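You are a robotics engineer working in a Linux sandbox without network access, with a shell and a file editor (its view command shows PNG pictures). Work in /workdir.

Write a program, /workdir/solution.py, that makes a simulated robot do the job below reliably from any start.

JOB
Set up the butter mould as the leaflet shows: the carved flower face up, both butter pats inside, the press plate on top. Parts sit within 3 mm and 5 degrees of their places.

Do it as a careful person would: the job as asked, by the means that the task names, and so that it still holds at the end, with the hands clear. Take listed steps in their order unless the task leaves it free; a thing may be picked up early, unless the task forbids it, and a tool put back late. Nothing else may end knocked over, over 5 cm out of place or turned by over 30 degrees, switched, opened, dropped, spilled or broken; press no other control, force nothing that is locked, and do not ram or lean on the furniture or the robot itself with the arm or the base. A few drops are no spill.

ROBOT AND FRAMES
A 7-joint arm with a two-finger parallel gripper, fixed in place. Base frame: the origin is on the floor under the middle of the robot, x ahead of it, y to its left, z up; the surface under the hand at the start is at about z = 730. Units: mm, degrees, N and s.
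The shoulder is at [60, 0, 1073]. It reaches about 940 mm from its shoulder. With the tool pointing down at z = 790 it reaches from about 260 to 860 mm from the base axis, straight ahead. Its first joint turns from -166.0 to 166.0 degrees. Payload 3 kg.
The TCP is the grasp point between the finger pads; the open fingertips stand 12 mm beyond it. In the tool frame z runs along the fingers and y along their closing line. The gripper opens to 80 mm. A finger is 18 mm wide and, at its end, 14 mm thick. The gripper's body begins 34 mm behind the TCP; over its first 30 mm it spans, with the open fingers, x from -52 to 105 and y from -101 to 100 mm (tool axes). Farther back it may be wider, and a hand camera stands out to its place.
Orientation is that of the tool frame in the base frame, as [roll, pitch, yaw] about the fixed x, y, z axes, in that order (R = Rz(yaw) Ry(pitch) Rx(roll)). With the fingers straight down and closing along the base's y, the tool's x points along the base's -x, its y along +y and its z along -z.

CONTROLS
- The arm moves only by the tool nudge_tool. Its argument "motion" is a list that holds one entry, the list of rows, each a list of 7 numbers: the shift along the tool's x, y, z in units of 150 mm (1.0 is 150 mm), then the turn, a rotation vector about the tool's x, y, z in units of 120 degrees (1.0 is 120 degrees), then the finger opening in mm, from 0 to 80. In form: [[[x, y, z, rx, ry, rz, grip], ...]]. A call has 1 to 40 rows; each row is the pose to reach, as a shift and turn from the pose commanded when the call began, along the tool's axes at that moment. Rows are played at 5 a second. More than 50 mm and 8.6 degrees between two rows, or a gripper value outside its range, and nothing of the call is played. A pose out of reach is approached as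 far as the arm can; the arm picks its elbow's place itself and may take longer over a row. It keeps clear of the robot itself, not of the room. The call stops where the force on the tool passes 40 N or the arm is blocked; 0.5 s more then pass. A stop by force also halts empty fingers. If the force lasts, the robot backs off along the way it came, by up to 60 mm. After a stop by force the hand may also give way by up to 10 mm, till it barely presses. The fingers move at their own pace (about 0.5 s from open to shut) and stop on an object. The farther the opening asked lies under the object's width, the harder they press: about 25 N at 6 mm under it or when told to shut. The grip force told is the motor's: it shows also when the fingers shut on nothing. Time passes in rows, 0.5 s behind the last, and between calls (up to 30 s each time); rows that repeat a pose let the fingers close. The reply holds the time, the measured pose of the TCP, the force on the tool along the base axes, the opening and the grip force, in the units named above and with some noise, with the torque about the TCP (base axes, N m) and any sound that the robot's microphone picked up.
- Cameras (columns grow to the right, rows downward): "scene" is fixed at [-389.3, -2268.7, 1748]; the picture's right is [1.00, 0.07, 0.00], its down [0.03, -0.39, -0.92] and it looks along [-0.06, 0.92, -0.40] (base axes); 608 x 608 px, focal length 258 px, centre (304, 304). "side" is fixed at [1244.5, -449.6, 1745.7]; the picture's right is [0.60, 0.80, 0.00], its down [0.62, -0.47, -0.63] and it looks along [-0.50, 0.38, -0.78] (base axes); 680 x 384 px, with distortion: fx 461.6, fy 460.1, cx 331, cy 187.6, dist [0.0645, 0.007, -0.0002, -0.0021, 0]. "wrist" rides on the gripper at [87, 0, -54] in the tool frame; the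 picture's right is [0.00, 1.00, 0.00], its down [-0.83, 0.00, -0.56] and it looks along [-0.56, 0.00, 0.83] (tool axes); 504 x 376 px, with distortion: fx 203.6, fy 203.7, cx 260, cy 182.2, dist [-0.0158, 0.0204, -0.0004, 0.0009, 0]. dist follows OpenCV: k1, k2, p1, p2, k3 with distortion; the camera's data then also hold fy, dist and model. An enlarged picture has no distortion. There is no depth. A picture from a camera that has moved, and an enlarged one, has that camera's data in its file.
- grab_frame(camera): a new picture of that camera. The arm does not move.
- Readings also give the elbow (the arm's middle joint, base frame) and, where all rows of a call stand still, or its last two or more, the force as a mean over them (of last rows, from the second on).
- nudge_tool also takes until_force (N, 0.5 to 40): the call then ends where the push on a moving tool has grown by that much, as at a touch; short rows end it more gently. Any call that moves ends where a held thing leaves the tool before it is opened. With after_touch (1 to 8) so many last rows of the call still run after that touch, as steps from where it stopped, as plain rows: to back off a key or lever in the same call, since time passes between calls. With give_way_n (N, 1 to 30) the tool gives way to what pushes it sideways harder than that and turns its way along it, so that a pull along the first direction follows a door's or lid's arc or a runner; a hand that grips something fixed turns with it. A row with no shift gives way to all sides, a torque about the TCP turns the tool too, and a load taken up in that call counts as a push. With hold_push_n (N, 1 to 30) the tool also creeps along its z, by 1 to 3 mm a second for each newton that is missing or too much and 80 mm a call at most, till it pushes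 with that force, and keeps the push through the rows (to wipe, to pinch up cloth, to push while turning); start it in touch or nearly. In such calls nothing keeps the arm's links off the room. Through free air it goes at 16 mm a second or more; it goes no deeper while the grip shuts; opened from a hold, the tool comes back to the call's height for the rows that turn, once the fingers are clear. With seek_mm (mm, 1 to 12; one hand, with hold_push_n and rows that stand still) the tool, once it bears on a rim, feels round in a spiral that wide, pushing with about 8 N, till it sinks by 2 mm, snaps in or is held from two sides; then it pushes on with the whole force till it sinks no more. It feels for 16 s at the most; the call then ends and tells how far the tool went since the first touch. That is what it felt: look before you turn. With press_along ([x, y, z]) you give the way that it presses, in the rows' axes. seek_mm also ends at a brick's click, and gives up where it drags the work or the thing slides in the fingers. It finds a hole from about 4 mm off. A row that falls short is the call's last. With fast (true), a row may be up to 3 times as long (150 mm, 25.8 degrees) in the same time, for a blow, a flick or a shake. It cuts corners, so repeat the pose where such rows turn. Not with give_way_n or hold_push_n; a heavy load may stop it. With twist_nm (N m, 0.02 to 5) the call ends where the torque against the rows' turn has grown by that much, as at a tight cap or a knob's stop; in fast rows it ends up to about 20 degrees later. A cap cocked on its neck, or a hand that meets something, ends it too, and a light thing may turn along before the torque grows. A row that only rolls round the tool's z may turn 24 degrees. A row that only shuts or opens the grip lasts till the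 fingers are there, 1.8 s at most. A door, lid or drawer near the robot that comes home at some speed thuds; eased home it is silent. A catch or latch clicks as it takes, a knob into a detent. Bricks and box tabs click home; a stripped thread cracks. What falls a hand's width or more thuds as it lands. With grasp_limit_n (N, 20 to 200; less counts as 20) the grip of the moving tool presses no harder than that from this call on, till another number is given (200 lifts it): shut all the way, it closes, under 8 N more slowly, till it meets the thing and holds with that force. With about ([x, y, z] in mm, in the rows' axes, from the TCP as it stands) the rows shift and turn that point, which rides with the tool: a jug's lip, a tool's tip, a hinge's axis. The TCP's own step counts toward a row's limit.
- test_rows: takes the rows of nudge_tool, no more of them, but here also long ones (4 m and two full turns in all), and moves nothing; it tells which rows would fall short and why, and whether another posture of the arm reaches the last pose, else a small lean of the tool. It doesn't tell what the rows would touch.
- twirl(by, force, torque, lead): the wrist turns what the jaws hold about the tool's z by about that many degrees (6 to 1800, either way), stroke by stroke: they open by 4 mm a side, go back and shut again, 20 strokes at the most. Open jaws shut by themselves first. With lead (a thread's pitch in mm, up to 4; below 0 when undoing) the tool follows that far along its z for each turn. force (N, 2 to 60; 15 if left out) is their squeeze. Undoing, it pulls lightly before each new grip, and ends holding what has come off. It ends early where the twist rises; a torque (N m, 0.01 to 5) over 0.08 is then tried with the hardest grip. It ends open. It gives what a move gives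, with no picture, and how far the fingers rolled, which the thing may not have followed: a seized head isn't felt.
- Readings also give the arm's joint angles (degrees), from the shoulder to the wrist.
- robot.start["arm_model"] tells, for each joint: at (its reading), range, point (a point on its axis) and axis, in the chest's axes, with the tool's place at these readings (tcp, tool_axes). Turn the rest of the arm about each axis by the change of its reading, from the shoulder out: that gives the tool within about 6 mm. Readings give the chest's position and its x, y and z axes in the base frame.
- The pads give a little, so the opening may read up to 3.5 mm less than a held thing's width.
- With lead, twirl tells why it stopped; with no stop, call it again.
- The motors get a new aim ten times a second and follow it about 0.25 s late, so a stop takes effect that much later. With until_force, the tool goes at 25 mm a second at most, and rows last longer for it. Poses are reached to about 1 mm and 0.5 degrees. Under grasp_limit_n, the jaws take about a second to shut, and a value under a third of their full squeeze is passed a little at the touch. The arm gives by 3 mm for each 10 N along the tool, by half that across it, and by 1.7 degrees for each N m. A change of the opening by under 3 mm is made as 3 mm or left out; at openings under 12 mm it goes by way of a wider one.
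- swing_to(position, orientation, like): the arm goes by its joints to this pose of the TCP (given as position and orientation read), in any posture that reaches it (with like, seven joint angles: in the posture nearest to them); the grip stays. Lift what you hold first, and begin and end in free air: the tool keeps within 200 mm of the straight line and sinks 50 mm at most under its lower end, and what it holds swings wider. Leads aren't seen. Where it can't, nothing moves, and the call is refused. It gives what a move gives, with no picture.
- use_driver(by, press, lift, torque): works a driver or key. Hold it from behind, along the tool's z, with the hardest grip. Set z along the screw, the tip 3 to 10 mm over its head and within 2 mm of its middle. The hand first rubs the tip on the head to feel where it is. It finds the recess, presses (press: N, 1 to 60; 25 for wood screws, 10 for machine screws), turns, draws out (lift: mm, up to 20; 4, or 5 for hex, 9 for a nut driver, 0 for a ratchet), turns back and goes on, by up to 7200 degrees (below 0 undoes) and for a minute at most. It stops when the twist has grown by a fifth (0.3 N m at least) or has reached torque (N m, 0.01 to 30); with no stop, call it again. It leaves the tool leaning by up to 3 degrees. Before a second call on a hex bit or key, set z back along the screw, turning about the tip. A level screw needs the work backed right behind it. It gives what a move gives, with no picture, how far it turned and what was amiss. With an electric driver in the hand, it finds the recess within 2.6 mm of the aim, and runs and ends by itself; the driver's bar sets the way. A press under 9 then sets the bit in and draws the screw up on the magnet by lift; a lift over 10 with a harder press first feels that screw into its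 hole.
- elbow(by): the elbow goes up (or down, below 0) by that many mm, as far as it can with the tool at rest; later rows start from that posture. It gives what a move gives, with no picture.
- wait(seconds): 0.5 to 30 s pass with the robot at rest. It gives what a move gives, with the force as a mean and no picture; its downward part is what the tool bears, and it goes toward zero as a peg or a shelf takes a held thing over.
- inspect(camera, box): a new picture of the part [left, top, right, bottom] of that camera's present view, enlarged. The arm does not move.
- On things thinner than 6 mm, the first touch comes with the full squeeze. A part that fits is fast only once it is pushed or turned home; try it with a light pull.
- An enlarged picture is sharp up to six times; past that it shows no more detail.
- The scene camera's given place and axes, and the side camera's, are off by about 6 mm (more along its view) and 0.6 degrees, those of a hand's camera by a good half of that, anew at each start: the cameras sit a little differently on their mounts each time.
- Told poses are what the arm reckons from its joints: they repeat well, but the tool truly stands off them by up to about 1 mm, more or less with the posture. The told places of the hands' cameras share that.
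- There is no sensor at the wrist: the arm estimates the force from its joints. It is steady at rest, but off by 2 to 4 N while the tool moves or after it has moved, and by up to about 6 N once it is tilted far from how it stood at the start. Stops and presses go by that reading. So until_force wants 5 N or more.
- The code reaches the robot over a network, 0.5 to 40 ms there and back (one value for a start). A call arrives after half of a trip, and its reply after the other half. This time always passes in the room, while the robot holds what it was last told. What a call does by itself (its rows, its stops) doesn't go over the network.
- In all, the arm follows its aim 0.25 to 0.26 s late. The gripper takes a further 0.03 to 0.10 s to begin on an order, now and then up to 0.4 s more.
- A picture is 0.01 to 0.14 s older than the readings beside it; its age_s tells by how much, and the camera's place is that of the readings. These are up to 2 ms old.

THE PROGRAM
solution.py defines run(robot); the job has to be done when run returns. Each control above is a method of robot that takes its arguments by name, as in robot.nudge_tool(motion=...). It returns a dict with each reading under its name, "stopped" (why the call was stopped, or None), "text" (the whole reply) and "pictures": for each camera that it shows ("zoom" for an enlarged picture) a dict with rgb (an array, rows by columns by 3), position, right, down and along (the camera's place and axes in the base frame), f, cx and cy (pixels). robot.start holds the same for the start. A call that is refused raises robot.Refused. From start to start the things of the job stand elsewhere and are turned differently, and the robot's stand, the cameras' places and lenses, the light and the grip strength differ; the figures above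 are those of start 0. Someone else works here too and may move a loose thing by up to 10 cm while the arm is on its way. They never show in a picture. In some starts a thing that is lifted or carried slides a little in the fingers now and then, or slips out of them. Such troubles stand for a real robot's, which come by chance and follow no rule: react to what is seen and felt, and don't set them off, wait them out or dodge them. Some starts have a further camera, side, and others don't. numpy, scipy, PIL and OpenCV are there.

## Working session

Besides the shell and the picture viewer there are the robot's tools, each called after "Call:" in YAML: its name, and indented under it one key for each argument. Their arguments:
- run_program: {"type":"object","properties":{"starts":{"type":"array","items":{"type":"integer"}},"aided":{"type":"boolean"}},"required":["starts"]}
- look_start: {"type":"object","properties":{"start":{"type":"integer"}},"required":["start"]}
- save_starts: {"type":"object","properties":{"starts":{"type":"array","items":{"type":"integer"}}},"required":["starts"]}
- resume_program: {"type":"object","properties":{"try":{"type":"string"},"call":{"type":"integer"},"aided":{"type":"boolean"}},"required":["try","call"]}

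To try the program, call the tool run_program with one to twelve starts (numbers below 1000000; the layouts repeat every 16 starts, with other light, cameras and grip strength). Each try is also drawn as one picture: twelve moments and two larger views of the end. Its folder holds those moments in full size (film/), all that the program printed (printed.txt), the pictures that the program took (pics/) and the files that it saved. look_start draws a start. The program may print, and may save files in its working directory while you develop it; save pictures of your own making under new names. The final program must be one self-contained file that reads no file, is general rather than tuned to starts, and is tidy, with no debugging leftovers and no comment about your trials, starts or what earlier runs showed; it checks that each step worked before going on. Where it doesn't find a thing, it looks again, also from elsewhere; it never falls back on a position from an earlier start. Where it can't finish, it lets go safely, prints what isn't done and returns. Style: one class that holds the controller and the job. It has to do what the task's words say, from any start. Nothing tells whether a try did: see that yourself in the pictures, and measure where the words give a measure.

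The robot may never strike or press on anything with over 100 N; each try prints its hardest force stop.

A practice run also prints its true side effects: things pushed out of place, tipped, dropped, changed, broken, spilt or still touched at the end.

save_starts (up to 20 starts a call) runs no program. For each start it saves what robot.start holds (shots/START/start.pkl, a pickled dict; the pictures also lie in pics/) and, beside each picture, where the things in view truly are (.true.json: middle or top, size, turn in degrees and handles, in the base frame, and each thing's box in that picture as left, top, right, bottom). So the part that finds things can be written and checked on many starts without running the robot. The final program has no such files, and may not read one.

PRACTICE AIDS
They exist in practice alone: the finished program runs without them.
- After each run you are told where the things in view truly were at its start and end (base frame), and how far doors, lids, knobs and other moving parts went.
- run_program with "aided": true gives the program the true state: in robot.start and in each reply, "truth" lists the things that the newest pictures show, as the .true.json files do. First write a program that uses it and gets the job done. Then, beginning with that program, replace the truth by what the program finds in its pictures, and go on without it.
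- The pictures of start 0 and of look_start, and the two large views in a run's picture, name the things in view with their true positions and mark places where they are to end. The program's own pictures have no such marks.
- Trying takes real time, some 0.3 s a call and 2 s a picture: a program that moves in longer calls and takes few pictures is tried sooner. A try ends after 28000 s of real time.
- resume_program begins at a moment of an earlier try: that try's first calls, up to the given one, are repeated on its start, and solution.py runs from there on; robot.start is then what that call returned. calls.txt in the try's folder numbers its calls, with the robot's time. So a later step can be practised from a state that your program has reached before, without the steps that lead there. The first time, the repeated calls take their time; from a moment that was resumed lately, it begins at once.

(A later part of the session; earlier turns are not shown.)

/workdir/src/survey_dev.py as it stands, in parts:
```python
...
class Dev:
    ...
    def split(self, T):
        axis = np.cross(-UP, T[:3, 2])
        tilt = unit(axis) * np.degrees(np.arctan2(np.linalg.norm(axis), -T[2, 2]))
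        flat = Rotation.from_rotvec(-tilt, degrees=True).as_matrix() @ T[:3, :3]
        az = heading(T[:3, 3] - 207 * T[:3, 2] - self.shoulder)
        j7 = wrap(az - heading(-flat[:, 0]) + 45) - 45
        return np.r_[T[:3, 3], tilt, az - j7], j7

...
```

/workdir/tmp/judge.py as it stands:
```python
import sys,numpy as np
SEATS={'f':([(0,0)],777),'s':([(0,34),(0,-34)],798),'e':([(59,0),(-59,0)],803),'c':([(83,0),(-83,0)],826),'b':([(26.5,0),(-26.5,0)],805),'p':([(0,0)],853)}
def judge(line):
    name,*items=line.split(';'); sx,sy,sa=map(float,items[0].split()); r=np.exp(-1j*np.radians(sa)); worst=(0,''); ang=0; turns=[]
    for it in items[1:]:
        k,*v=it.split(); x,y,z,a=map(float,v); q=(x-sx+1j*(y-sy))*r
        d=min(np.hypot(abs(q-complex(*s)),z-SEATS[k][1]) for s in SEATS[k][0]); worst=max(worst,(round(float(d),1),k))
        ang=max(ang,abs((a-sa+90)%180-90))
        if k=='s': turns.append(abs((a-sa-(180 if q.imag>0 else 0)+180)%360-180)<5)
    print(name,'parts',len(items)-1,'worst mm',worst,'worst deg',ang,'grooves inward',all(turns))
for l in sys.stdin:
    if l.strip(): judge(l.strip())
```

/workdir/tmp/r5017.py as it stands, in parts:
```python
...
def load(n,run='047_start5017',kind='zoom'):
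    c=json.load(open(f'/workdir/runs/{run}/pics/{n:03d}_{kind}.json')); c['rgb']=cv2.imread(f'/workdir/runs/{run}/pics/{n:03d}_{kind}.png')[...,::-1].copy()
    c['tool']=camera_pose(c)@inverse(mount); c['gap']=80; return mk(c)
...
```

Call:
run_program:
  starts: [8000,8001,8002,8003,8004,8005,8006,8007]

```text
start 8000: the program ran to its end; ended at 909 s after 521 calls; force stops 0; side effects: none; picture: runs/054_start8000/film.png
truly, at the start (base frame, mm): carved flower plate middle [855.0, -140.0, 747.0], turned 170.0 degrees; grooved side board middle [787.0, 295.0, 780.0], turned -90.0 degrees; dark end board middle [685.0, 358.0, 775.0], turned -90.0 degrees; red clamp middle [591.0, -194.0, 756.0], turned 22.0 degrees; butter pat middle [663.0, -246.0, 761.0], turned -107.0 degrees; grooved side board middle [843.0, 295.0, 780.0], turned -90.0 degrees; dark end board middle [685.0, 302.0, 775.0], turned -90.0 degrees; red clamp middle [669.0, -343.0, 761.0], turned -132.0 degrees; butter pat middle [750.0, -144.0, 761.0], turned -141.0 degrees; knobbed press plate middle [824.0, -301.0, 767.0], turned -14.0 degrees
truly, at the end (base frame, mm): grooved side board middle [716.0, 40.0, 798.0], turned -90.0 degrees; dark end board middle [750.0, 100.0, 803.0], turned -90.0 degrees; red clamp middle [750.0, 124.0, 826.0], turned 90.0 degrees; butter pat middle [750.0, 14.0, 805.0], turned -90.0 degrees; grooved side board middle [784.0, 41.0, 798.0], turned 90.0 degrees; dark end board middle [750.0, -19.0, 803.0], turned -90.0 degrees; red clamp middle [750.0, -42.0, 826.0], turned -90.0 degrees; knobbed press plate middle [750.0, 39.0, 853.0], turned 90.0 degrees; butter mould sole middle [750.0, 40.0, 758.0], turned -90.0 degrees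; blue work board middle [760.0, 40.0, 743.0], turned -90.0 degrees; butter mould leaflet middle [1034.0, 20.0, 863.0], turned -90.0 degrees
Setback: the butter pat does not sit in its place.
Setback: the press plate slipped out of the fingers.
The butter mould is set up.

start 8001: the program ran to its end; ended at 780 s after 443 calls; force stops 0; side effects: none; picture: runs/054_start8001/film.png
truly, at the start (base frame, mm): carved flower plate middle [647.0, 470.0, 747.0], turned -45.0 degrees; grooved side board middle [277.0, 765.0, 780.0], turned -45.0 degrees; dark end board middle [160.0, 738.0, 775.0], turned -45.0 degrees; red clamp middle [527.0, 257.0, 761.0], turned -111.0 degrees; butter pat middle [513.0, 377.0, 761.0], turned 130.0 degrees; grooved side board middle [316.0, 805.0, 780.0], turned -45.0 degrees; dark end board middle [200.0, 698.0, 775.0], turned -45.0 degrees; red clamp middle [717.0, 297.0, 761.0], turned 119.0 degrees; butter pat middle [558.0, 441.0, 761.0], turned -109.0 degrees; knobbed press plate middle [783.0, 399.0, 767.0], turned 167.0 degrees
truly, at the end (base frame, mm): carved flower plate middle [430.0, 559.0, 777.0], turned 135.0 degrees; grooved side board middle [406.0, 535.0, 798.0], turned -45.0 degrees; dark end board middle [388.0, 601.0, 803.0], turned -45.0 degrees; red clamp middle [371.0, 618.0, 826.0], turned -45.0 degrees; butter pat middle [412.0, 578.0, 805.0], turned 135.0 degrees; grooved side board middle [455.0, 584.0, 798.0], turned 135.0 degrees; dark end board middle [471.0, 518.0, 803.0], turned -45.0 degrees; red clamp middle [489.0, 501.0, 826.0], turned 135.0 degrees; butter pat middle [448.0, 541.0, 805.0], turned 135.0 degrees; knobbed press plate middle [429.0, 561.0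, 853.0], turned 135.0 degrees; butter mould sole middle [431.0, 559.0, 758.0], turned -45.0 degrees; blue work board middle [438.0, 566.0, 743.0], turned -45.0 degrees; butter mould leaflet middle [655.0, 735.0, 863.0], turned -46.0 degrees
truly, parts that move: pink tartlet box lid turns from 90 (shut) to 0 (open) degrees: 0 at the start, 0 to 0 on the way, 0 at the end
The butter mould is set up.

start 8002: the program ran to its end; ended at 813 s after 454 calls; force stops 0; side effects: none; picture: runs/054_start8002/film.png
truly, at the start (base frame, mm): carved flower plate middle [747.0, -197.0, 747.0], turned -19.0 degrees; grooved side board middle [687.0, 295.0, 780.0], turned -90.0 degrees; dark end board middle [585.0, 358.0, 775.0], turned -90.0 degrees; red clamp middle [600.0, -260.0, 766.0], turned -90.0 degrees; butter pat middle [527.0, -194.0, 761.0], turned 51.0 degrees; grooved side board middle [743.0, 295.0, 780.0], turned -90.0 degrees; dark end board middle [585.0, 302.0, 775.0], turned -90.0 degrees; red clamp middle [549.0, -352.0, 761.0], turned -10.0 degrees; butter pat middle [617.0, -164.0, 761.0], turned 17.0 degrees; knobbed press plate middle [730.0, -290.0, 767.0], turned 0.0 degrees; butter mould sole middle [650.0, 40.0, 758.0], turned -90.0 degrees; blue work board middle [660.0, 40.0, 743.0], turned -90.0 degrees
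truly, at the end (base frame, mm): carved flower plate middle [650.0, 40.0, 777.0], turned 90.0 degrees; grooved side board middle [684.0, 41.0, 798.0], turned 90.0 degrees; dark end board middle [649.0, -18.0, 803.0], turned -90.0 degrees; red clamp middle [650.0, 124.0, 826.0], turned -90.0 degrees; butter pat middle [650.0, 67.0, 805.0], turned 90.0 degrees; grooved side board middle [615.0, 41.0, 798.0], turned -90.0 degrees; dark end board middle [649.0, 100.0, 803.0], turned -90.0 degrees; red clamp middle [649.0, -42.0, 826.0], turned 90.0 degrees; knobbed press plate middle [649.0, 41.0, 853.0], turned 90.0 degrees; butter mould sole middle [650.0, 40.0, 758.0], turned -90.0 degrees; blue work board middle [660.0, 40.0, 743.0], turned -90.0 degrees; butter mould leaflet middle [931.0, 11.0, 863.0], turned -92.0 degrees
The butter mould is set up.

start 8003: the program ran to its end; ended at 833 s after 471 calls; force stops 0; side effects: none; picture: runs/054_start8003/film.png
truly, at the start (base frame, mm): carved flower plate middle [682.0, 435.0, 747.0], turned -45.0 degrees; grooved side board middle [312.0, 730.0, 780.0], turned -45.0 degrees; dark end board middle [196.0, 702.0, 775.0], turned -45.0 degrees; red clamp middle [588.0, 320.0, 766.0], turned 40.0 degrees; butter pat middle [498.0, 266.0, 751.0], turned -145.0 degrees; grooved side board middle [352.0, 769.0, 780.0], turned -45.0 degrees; dark end board middle [235.0, 663.0, 775.0], turned -45.0 degrees; red clamp middle [679.0, 241.0, 766.0], turned -45.0 degrees; butter pat middle [626.0, 371.0, 761.0], turned -45.0 degrees; knobbed press plate middle [817.0, 378.0, 767.0], turned -49.0 degrees
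truly, at the end (base frame, mm): carved flower plate middle [465.0, 524.0, 777.0], turned 135.0 degrees; grooved side board middle [441.0, 500.0, 798.0], turned -45.0 degrees; dark end board middle [507.0, 482.0, 803.0], turned -45.0 degrees; red clamp middle [406.0, 583.0, 826.0], turned 135.0 degrees; butter pat middle [447.0, 543.0, 805.0], turned -45.0 degrees; grooved side board middle [490.0, 548.0, 798.0], turned 135.0 degrees; dark end board middle [423.0, 565.0, 803.0], turned -45.0 degrees; red clamp middle [524.0, 466.0, 826.0], turned -45.0 degrees; butter pat middle [484.0, 505.0, 805.0], turned -45.0 degrees; knobbed press plate middle [466.0, 524.0, 853.0], turned -45.0 degrees; butter mould sole middle [466.0, 523.0, 758.0], turned -45.0 degrees; blue work board middle [474.0, 531.0, 743.0], turned -45.0 degrees; butter mould leaflet middle [651.0, 714.0, 863.0], turned -44.0 degrees
Setback: the flower plate is no longer where it was.
The butter mould is set up.

start 8004: the program ran to its end; ended at 865 s after 481 calls; force stops 0; side effects: none; picture: runs/054_start8004/film.png
truly, at the start (base frame, mm): carved flower plate middle [850.0, -62.0, 747.0], turned 87.0 degrees; grooved side board middle [787.0, 395.0, 780.0], turned -90.0 degrees; dark end board middle [685.0, 458.0, 775.0], turned -90.0 degrees; red clamp middle [577.0, -64.0, 761.0], turned 129.0 degrees; butter pat middle [686.0, -130.0, 761.0], turned 83.0 degrees; grooved side board middle [843.0, 395.0, 780.0], turned -90.0 degrees; dark end board middle [685.0, 402.0, 775.0], turned -90.0 degrees; red clamp middle [681.0, -249.0, 761.0], turned -167.0 degrees; butter pat middle [755.0, -80.0, 761.0], turned -90.0 degrees; knobbed press plate middle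 [862.0, -220.0, 767.0], turned -82.0 degrees; butter mould sole middle [750.0, 140.0, 758.0], turned -90.0 degrees; blue work board middle [760.0, 140.0, 743.0], turned -90.0 degrees
truly, at the end (base frame, mm): carved flower plate middle [750.0, 139.0, 777.0], turned 90.0 degrees; grooved side board middle [784.0, 140.0, 798.0], turned 90.0 degrees; dark end board middle [749.0, 199.0, 803.0], turned -90.0 degrees; red clamp middle [749.0, 224.0, 826.0], turned 90.0 degrees; butter pat middle [748.0, 167.0, 805.0], turned 90.0 degrees; grooved side board middle [715.0, 140.0, 798.0], turned -90.0 degrees; dark end board middle [749.0, 81.0, 803.0], turned -90.0 degrees; red clamp middle [750.0, 58.0, 826.0], turned -90.0 degrees; butter pat middle [750.0, 114.0, 805.0], turned -90.0 degrees; knobbed press plate middle [750.0, 141.0, 853.0], turned -90.0 degrees; butter mould sole middle [750.0, 140.0, 758.0], turned -90.0 degrees; blue work board middle [760.0, 140.0, 743.0], turned -90.0 degrees; butter mould leaflet middle [1023.0, 146.0, 863.0], turned -91.0 degrees
Setback: the butter pat slipped out of the fingers.
The butter mould is set up.

start 8005: the program ran to its end; ended at 789 s after 449 calls; force stops 0; side effects: none; picture: runs/054_start8005/film.png
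truly, at the start (base frame, mm): carved flower plate middle [768.0, -222.0, 747.0], turned 93.0 degrees; grooved side board middle [687.0, 245.0, 780.0], turned -90.0 degrees; dark end board middle [585.0, 308.0, 775.0], turned -90.0 degrees; red clamp middle [567.0, -263.0, 766.0], turned -150.0 degrees; butter pat middle [470.0, -206.0, 751.0], turned -161.0 degrees; grooved side board middle [743.0, 245.0, 780.0], turned -90.0 degrees; dark end board middle [585.0, 252.0, 775.0], turned -90.0 degrees; red clamp middle [648.0, -298.0, 766.0], turned -32.0 degrees; butter pat middle [646.0, -188.0, 761.0], turned -4.0 degrees; knobbed press plate middle [787.0, -364.0, 767.0], turned 15.0 degrees; butter mould sole middle [650.0, -10.0, 758.0], turned -90.0 degrees; blue work board middle [660.0, -10.0, 743.0], turned -90.0 degrees
truly, at the end (base frame, mm): carved flower plate middle [650.0, -10.0, 777.0], turned -90.0 degrees; grooved side board middle [684.0, -10.0, 798.0], turned 90.0 degrees; dark end board middle [649.0, 49.0, 803.0], turned -90.0 degrees; red clamp middle [650.0, -93.0, 826.0], turned -90.0 degrees; butter pat middle [649.0, 16.0, 805.0], turned -90.0 degrees; grooved side board middle [616.0, -10.0, 798.0], turned -90.0 degrees; dark end board middle [649.0, -69.0, 803.0], turned -90.0 degrees; red clamp middle [650.0, 73.0, 826.0], turned -90.0 degrees; butter pat middle [649.0, -36.0, 805.0], turned -90.0 degrees; knobbed press plate middle [649.0, -10.0, 853.0], turned 90.0 degrees; butter mould sole middle [650.0, -10.0, 758.0], turned -90.0 degrees; blue work board middle [660.0, -10.0, 743.0], turned -90.0 degrees; butter mould leaflet middle [930.0, -43.0, 863.0], turned -92.0 degrees
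The butter mould is set up.

start 8006: the program ran to its end; ended at 848 s after 491 calls; force stops 0; side effects: none; picture: runs/054_start8006/film.png
truly, at the start (base frame, mm): carved flower plate middle [728.0, -14.0, 747.0], turned 89.0 degrees; grooved side board middle [687.0, 445.0, 780.0], turned -90.0 degrees; dark end board middle [585.0, 508.0, 775.0], turned -90.0 degrees; red clamp middle [535.0, -107.0, 761.0], turned 117.0 degrees; butter pat middle [568.0, -20.0, 761.0], turned 11.0 degrees; grooved side board middle [743.0, 445.0, 780.0], turned -90.0 degrees; dark end board middle [585.0, 452.0, 775.0], turned -90.0 degrees; red clamp middle [620.0, -142.0, 766.0], turned -2.0 degrees; butter pat middle [655.0, -30.0, 761.0], turned -90.0 degrees; knobbed press plate middle [713.0, -195.0, 767.0], turned 61.0 degrees; butter mould sole middle [650.0, 190.0, 758.0], turned -90.0 degrees
truly, at the end (base frame, mm): grooved side board middle [615.0, 191.0, 798.0], turned -90.0 degrees; dark end board middle [649.0, 131.0, 803.0], turned -90.0 degrees; red clamp middle [649.0, 274.0, 826.0], turned 90.0 degrees; butter pat middle [649.0, 217.0, 805.0], turned 90.0 degrees; grooved side board middle [684.0, 191.0, 798.0], turned 90.0 degrees; dark end board middle [649.0, 250.0, 803.0], turned -90.0 degrees; red clamp middle [650.0, 108.0, 826.0], turned 90.0 degrees; butter pat middle [650.0, 165.0, 805.0], turned -90.0 degrees; knobbed press plate middle [648.0, 191.0, 853.0], turned 90.0 degrees; butter mould sole middle [650.0, 190.0, 758.0], turned -90.0 degrees; blue work board middle [660.0, 190.0, 743.0], turned -90.0 degrees; butter mould leaflet middle [933.0, 94.0, 863.0], turned -92.0 degrees
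Setback: the press plate is no longer where it was.
Setback: the press plate does not sit in its place.
The butter mould is set up.

start 8007: the program ran to its end; ended at 821 s after 475 calls; force stops 0; side effects: none; picture: runs/054_start8007/film.png
truly, at the start (base frame, mm): carved flower plate middle [755.0, -39.0, 747.0], turned -180.0 degrees; grooved side board middle [687.0, 395.0, 780.0], turned -90.0 degrees; dark end board middle [585.0, 458.0, 775.0], turned -90.0 degrees; red clamp middle [510.0, -124.0, 761.0], turned -120.0 degrees; butter pat middle [483.0, -38.0, 751.0], turned -139.0 degrees; grooved side board middle [743.0, 395.0, 780.0], turned -90.0 degrees; dark end board middle [585.0, 402.0, 775.0], turned -90.0 degrees; red clamp middle [578.0, -244.0, 761.0], turned -139.0 degrees; butter pat middle [615.0, -158.0, 761.0], turned -84.0 degrees; knobbed press plate middle [736.0, -222.0, 767.0], turned 171.0 degrees; butter mould sole middle [650.0, 140.0, 758.0], turned -90.0 degrees; blue work board middle [660.0, 140.0, 743.0], turned -90.0 degrees
truly, at the end (base frame, mm): carved flower plate middle [650.0, 140.0, 777.0], turned -90.0 degrees; grooved side board middle [684.0, 140.0, 798.0], turned 90.0 degrees; dark end board middle [649.0, 199.0, 803.0], turned -90.0 degrees; red clamp middle [649.0, 223.0, 826.0], turned -90.0 degrees; butter pat middle [650.0, 114.0, 805.0], turned -89.0 degrees; grooved side board middle [616.0, 140.0, 798.0], turned -90.0 degrees; dark end board middle [649.0, 81.0, 803.0], turned -90.0 degrees; red clamp middle [650.0, 58.0, 826.0], turned -90.0 degrees; butter pat middle [648.0, 167.0, 805.0], turned -90.0 degrees; knobbed press plate middle [650.0, 140.0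, 853.0], turned -89.0 degrees; butter mould sole middle [650.0, 140.0, 758.0], turned -90.0 degrees; blue work board middle [660.0, 140.0, 743.0], turned -90.0 degrees; butter mould leaflet middle [937.0, 135.0, 863.0], turned -90.0 degrees
Setback: the butter pat slipped out of the fingers.
The butter mould is set up.
```

```bash
cd /workdir && cmp solution.py runs/054_start8000/solution.py && echo same && python3 tmp/judge.py <<'EOF'
8000;750 40 -90;s 716 40 798 -90;e 750 100 803 -90;c 750 124 826 90;b 750 14 805 -90;s 784 41 798 90;e 750 -19 803 -90;c 750 -42 826 -90;p 750 39 853 90
8001;431 559 -45;f 430 559 777 135;s 406 535 798 -45;e 388 601 803 -45;c 371 618 826 -45;b 412 578 805 135;s 455 584 798 135;e 471 518 803 -45;c 489 501 826 135;b 448 541 805 135;p 429 561 853 135
8002;650 40 -90;f 650 40 777 90;s 684 41 798 90;e 649 -18 803 -90;c 650 124 826 -90;b 650 67 805 90;s 615 41 798 -90;e 649 100 803 -90;c 649 -42 826 90;p 649 41 853 90
8003;466 523 -45;f 465 524 777 135;s 441 500 798 -45;e 507 482 803 -45;c 406 583 826 135;b 447 543 805 -45;s 490 548 798 135;e 423 565 803 -45;c 524 466 826 -45;b 484 505 805 -45;p 466 524 853 -45
8004;750 140 -90;f 750 139 777 90;s 784 140 798 90;e 749 199 803 -90;c 749 224 826 90;b 748 167 805 90;s 715 140 798 -90;e 749 81 803 -90;c 750 58 826 -90;b 750 114 805 -90;p 750 141 853 -90
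8005;650 -10 -90;f 650 -10 777 -90;s 684 -10 798 90;e 649 49 803 -90;c 650 -93 826 -90;b 649 16 805 -90;s 616 -10 798 -90;e 649 -69 803 -90;c 650 73 826 -90;b 649 -36 805 -90;p 649 -10 853 90
8006;650 190 -90;s 615 191 798 -90;e 649 131 803 -90;c 649 274 826 90;b 649 217 805 90;s 684 191 798 90;e 649 250 803 -90;c 650 108 826 90;b 650 165 805 -90;p 648 191 853 90
8007;650 140 -90;f 650 140 777 -90;s 684 140 798 90;e 649 199 803 -90;c 649 223 826 -90;b 650 114 805 -89;s 616 140 798 -90;e 649 81 803 -90;c 650 58 826 -90;b 648 167 805 -90;p 650 140 853 -89
EOF
for s in 8000 8002 8006; do echo $s; ls runs/054_start$s/pics | wc -l; ls runs/054_start$s/pics/*_zoom.png | wc -l; done
```

```text
same
8000 parts 8 worst mm (1.0, 's') worst deg 0 grooves inward True
8001 parts 10 worst mm (2.8, 'p') worst deg 0 grooves inward True
8002 parts 9 worst mm (1.4, 's') worst deg 0 grooves inward True
8003 parts 10 worst mm (1.9, 'c') worst deg 0 grooves inward True
8004 parts 10 worst mm (2.1, 'b') worst deg 0 grooves inward True
8005 parts 10 worst mm (1.1, 'b') worst deg 0 grooves inward True
8006 parts 9 worst mm (2.2, 'p') worst deg 0 grooves inward True
8007 parts 10 worst mm (2.1, 'b') worst deg 1.0 grooves inward True
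8000
332
163
8002
284
139
8006
310
152
```

View /workdir/runs/054_start8000/film.png

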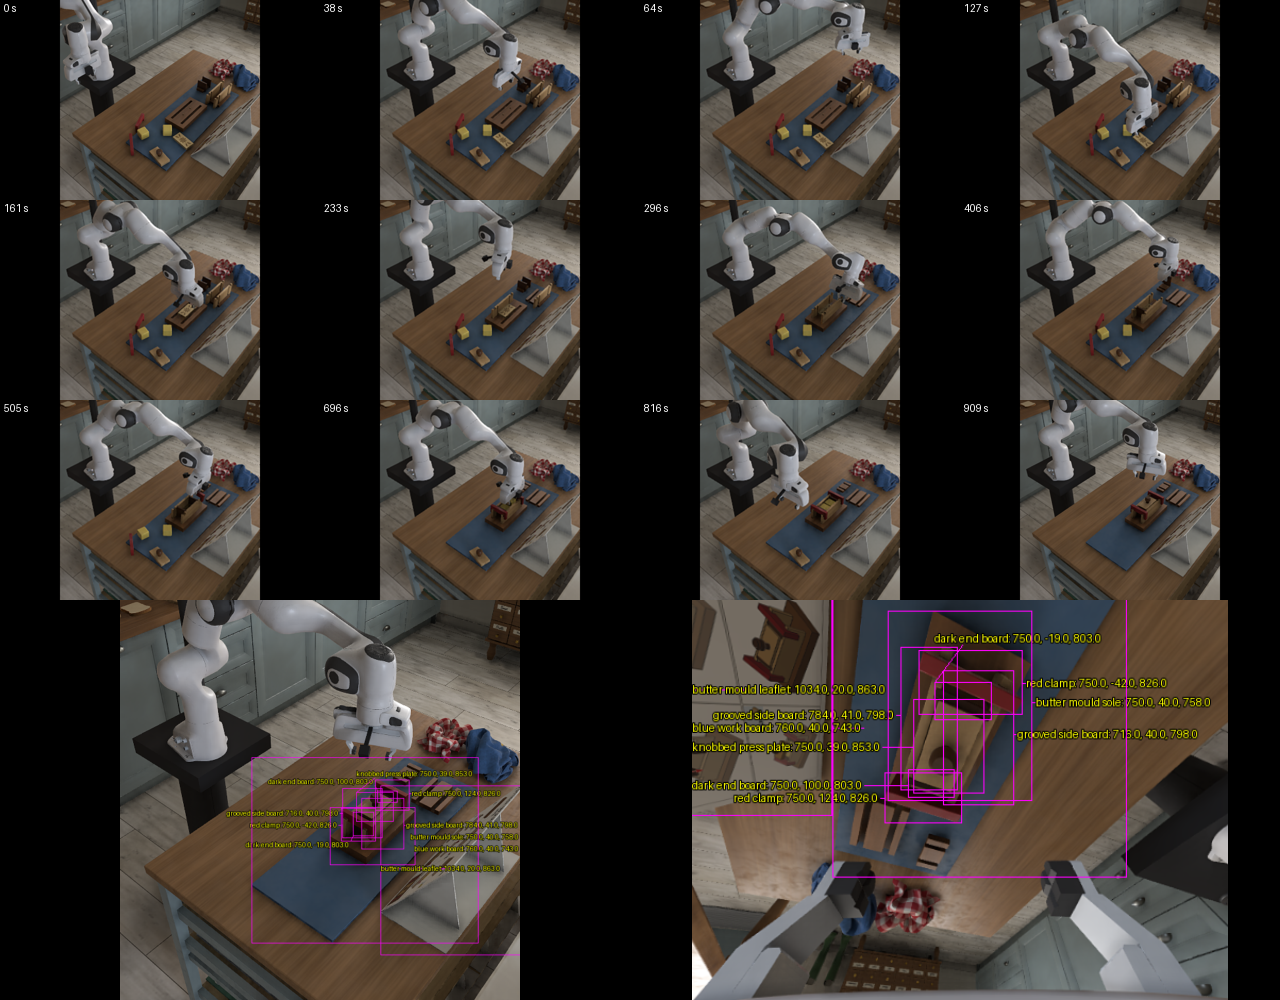

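```bash
cd /workdir && cat > tmp/sheet3.py <<'EOF'
import glob,cv2,sys,numpy as np
rows=[]
for run in sys.argv[1:]:
    f=sorted(glob.glob(f'/workdir/runs/{run}/pics/*_zoom.png'),key=lambda x:int(x.split('/')[-1].split('_')[0]))
    f=f[-36::2]
    ims=[cv2.putText(cv2.resize(cv2.imread(x),(224,168)),run[-4:]+' '+x.split('/')[-1][:3],(4,16),0,0.5,(0,255,255),1) for x in f]
    rows+=[np.hstack(ims[i:i+6]) for i in range(0,18,6)]
cv2.imwrite('/workdir/tmp/a.png',np.vstack(rows))
EOF
python3 tmp/sheet3.py 054_start8000 054_start8002 054_start8006; ls runs/054_start8001; grep -n "TOLERANCE\|def " src/job.py | head -120
```

```text
calls.txt
film
film.png
pics
printed.txt
solution.py
20:TOLERANCE = {**dict.fromkeys(STEPS, (3.2, 4.2)), "pat": (1.8, 3.6), "press": (1.9, 3.6)}
60:def step_of(part):
64:def way_in(kind, attempt):
86:    def __init__(self, robot):
103:    def read(self, reply):
107:    def play(self, path, gaps=(), **limits):
126:    def move(self, *targets, stride=35.0, **limits):
133:    def feel(self, *targets, force=TOUCH):
137:    def land(self, goal):
142:    def rise(self, height, stride=6):
145:    def set_opening(self, opening):
149:    def squeeze(self, opening):
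155:    def cross(self, target):
169:    def travel(self, target):
177:    def bodies(self, *left_out):
182:    def ground(self, *left_out):
185:    def seated(self, *kinds):
188:    def loose(self, *kinds):
191:    def open_seats(self, kind):
194:    def on_mould(self, part):
198:    def lacking(self):
201:    def forget(self, part):
205:    def lose(self, part, how):
209:    def seat_pose(self, part, seat):
216:    def misfit(self, part, seat):
222:    def note_seat(self, part):
226:            if (self.misfit(part, seat) - slack <= TOLERANCE[part.kind]).all():
231:    def view_of(self, picture):
241:    def look(self, *bodies, points=()):
253:    def sight(self, point, roll, slant):
257:    def face(self, point, roll, distance, slant, pitch=0):
273:    def see_board(self, view):
280:    def spot_sole(self):
302:    def find_mould(self):
316:    def find_leaflet(self, views):
325:    def see_mould(self, views, far=False):
350:    def level(self, part, views):
364:    def confirm(self, part, views, spread):
378:    def find_racked(self, kind, views):
384:    def find_loose(self, kind, views, fallen):
406:    def discover(self, scans, fallen=True, least_support=0.0):
422:    def scan(self, zone):
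434:    def remember(self, scans):
442:    def scan_mould(self):
453:    def first_survey(self):
461:    def survey(self, near):
483:    def read_grain(self, part):
493:    def check_loose(self, middle, views):
503:    def check_built(self, views):
511:    def check_mould(self):
517:    def check_part(self, part, views):
530:    def see_grip(self, view):
552:    def true_seat(self, kind, seat, view):
574:    def see_work(self, seat):
582:    def seek_mould(self):
595:    def plan(self, part, targets):
598:    def look_closely(self, part, tool):
610:    def pick(self, part, plan, targets):
638:    def let_go(self, opening):
651:    def set_down(self, target, release):
666:    def carry_aside(self, part, stances):
675:    def slide(self, part, target=None):
705:    def make_way(self, part):
720:    def free_hand(self):
740:    def seat_targets(self, kind, seat):
744:    def choose(self, kind):
758:    def insert(self, plan, seat):
784:    def guide_down(self, goal, seat):
798:    def lower(self, place, seat, release):
811:    def check_placed(self, part, seat):
818:    def advance(self, kind):
838:    def undone(self):
841:    def build(self, near):
853:    def work(self):
873:    def withdraw(self):
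883:def run(robot):
```

View /workdir/tmp/a.png

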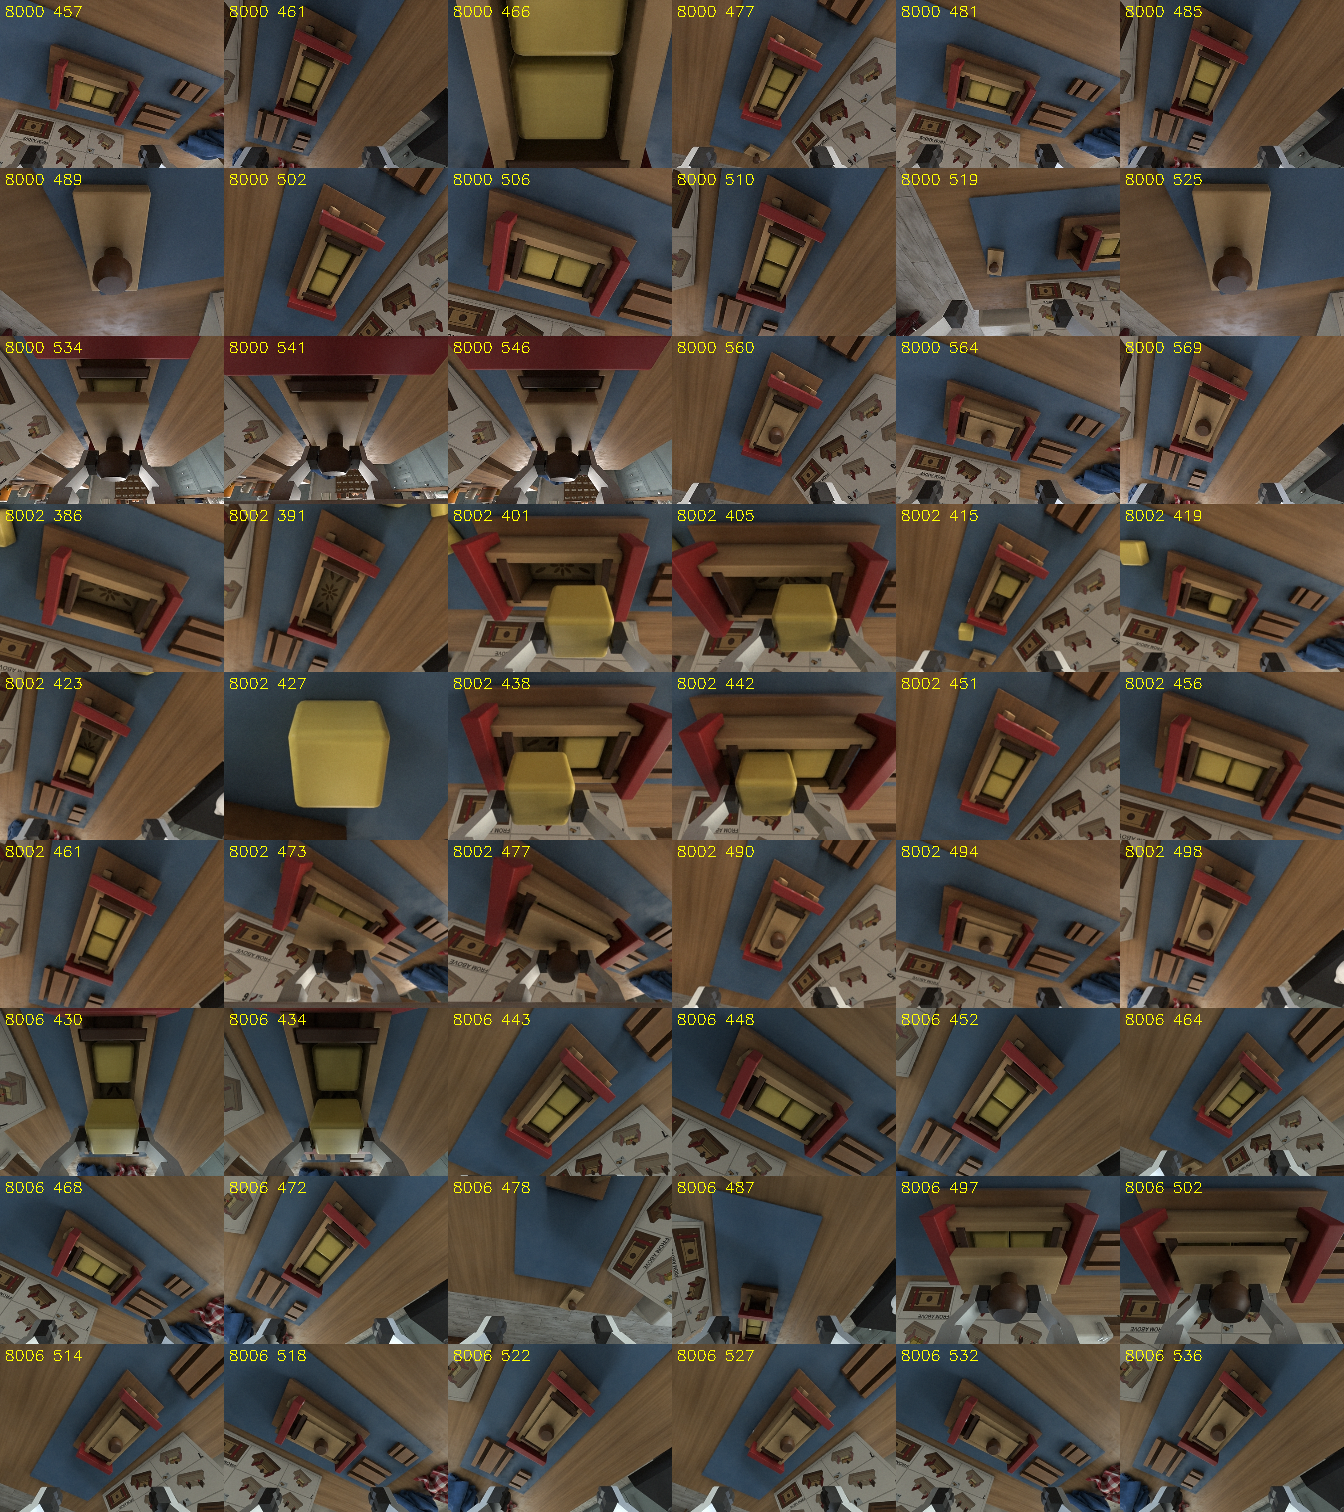

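```bash
cd /workdir && cmp solution.py runs/054_start8000/solution.py && echo same; cat > tmp/sheet4.py <<'EOF'
import glob,cv2,sys,numpy as np
rows=[]
for run in sys.argv[1:]:
    f=sorted(glob.glob(f'/workdir/runs/{run}/pics/*_zoom.png'),key=lambda x:int(x.split('/')[-1].split('_')[0]))
    f=[x for x in f if 360<=int(x.split('/')[-1].split('_')[0])<=420]
    f=[f[i] for i in np.linspace(0,len(f)-1,10).astype(int)]
    ims=[cv2.putText(cv2.resize(cv2.imread(x),(256,192)),run[-4:]+' '+x.split('/')[-1][:3],(4,16),0,0.5,(0,255,255),1) for x in f]
    rows+=[np.hstack(ims[i:i+5]) for i in (0,5)]
cv2.imwrite('/workdir/tmp/a.png',np.vstack(rows))
EOF
python3 tmp/sheet4.py 054_start8000 054_start8006
python3 - <<'EOF'
import glob,json
for f in sorted(glob.glob('/workdir/shots/*/pics/*.true.json')):
    s=int(f.split('/')[3])
    if s%16==1:
        d=json.load(open(f))
        d=d if isinstance(d,list) else d.get('things',d)
        for t in d:
            if isinstance(t,dict) and 'sole' in str(t.get('name','')): print(s,t)
EOF
python3 -c "
import numpy as np
for r in (700,):
  for y in (90,91): print(r,y,(r+1j*y)*np.exp(1j*np.pi/4))"
```

```text
same
17 {'name': 'butter mould sole', 'centre': [431.0, 559.0, 758.0], 'size': [250.0, 130.0, 36.0], 'yaw': -45.0, 'tilt': 0, 'foot_top_z': [740.0, 776.0], 'box': [282, 315, 348, 350]}
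17 {'name': 'butter mould sole', 'centre': [431.0, 559.0, 758.0], 'size': [250.0, 130.0, 36.0], 'yaw': -45.0, 'tilt': 0, 'foot_top_z': [740.0, 776.0], 'box': [529, 201, 563, 227]}
17 {'name': 'butter mould sole', 'centre': [431.0, 559.0, 758.0], 'size': [250.0, 130.0, 36.0], 'yaw': -45.0, 'tilt': 0, 'foot_top_z': [740.0, 776.0], 'box': [312, 36, 527, 214]}
7009 {'name': 'butter mould sole', 'centre': [431.0, 559.0, 758.0], 'size': [250.0, 130.0, 36.0], 'yaw': -45.0, 'tilt': 0, 'foot_top_z': [740.0, 776.0], 'box': [496, 281, 518, 288]}
7009 {'name': 'butter mould sole', 'centre': [431.0, 559.0, 758.0], 'size': [250.0, 130.0, 36.0], 'yaw': -45.0, 'tilt': 0, 'foot_top_z': [740.0, 776.0], 'box': [284, 191, 399, 264]}
7009 {'name': 'butter mould sole', 'centre': [431.0, 559.0, 758.0], 'size': [250.0, 130.0, 36.0], 'yaw': -45.0, 'tilt': 0, 'foot_top_z': [740.0, 776.0], 'box': [361, 27, 537, 201]}
700 90 (431.335136523794+558.6143571373725j)
700 91 (430.62802974260745+559.3214639185591j)
```

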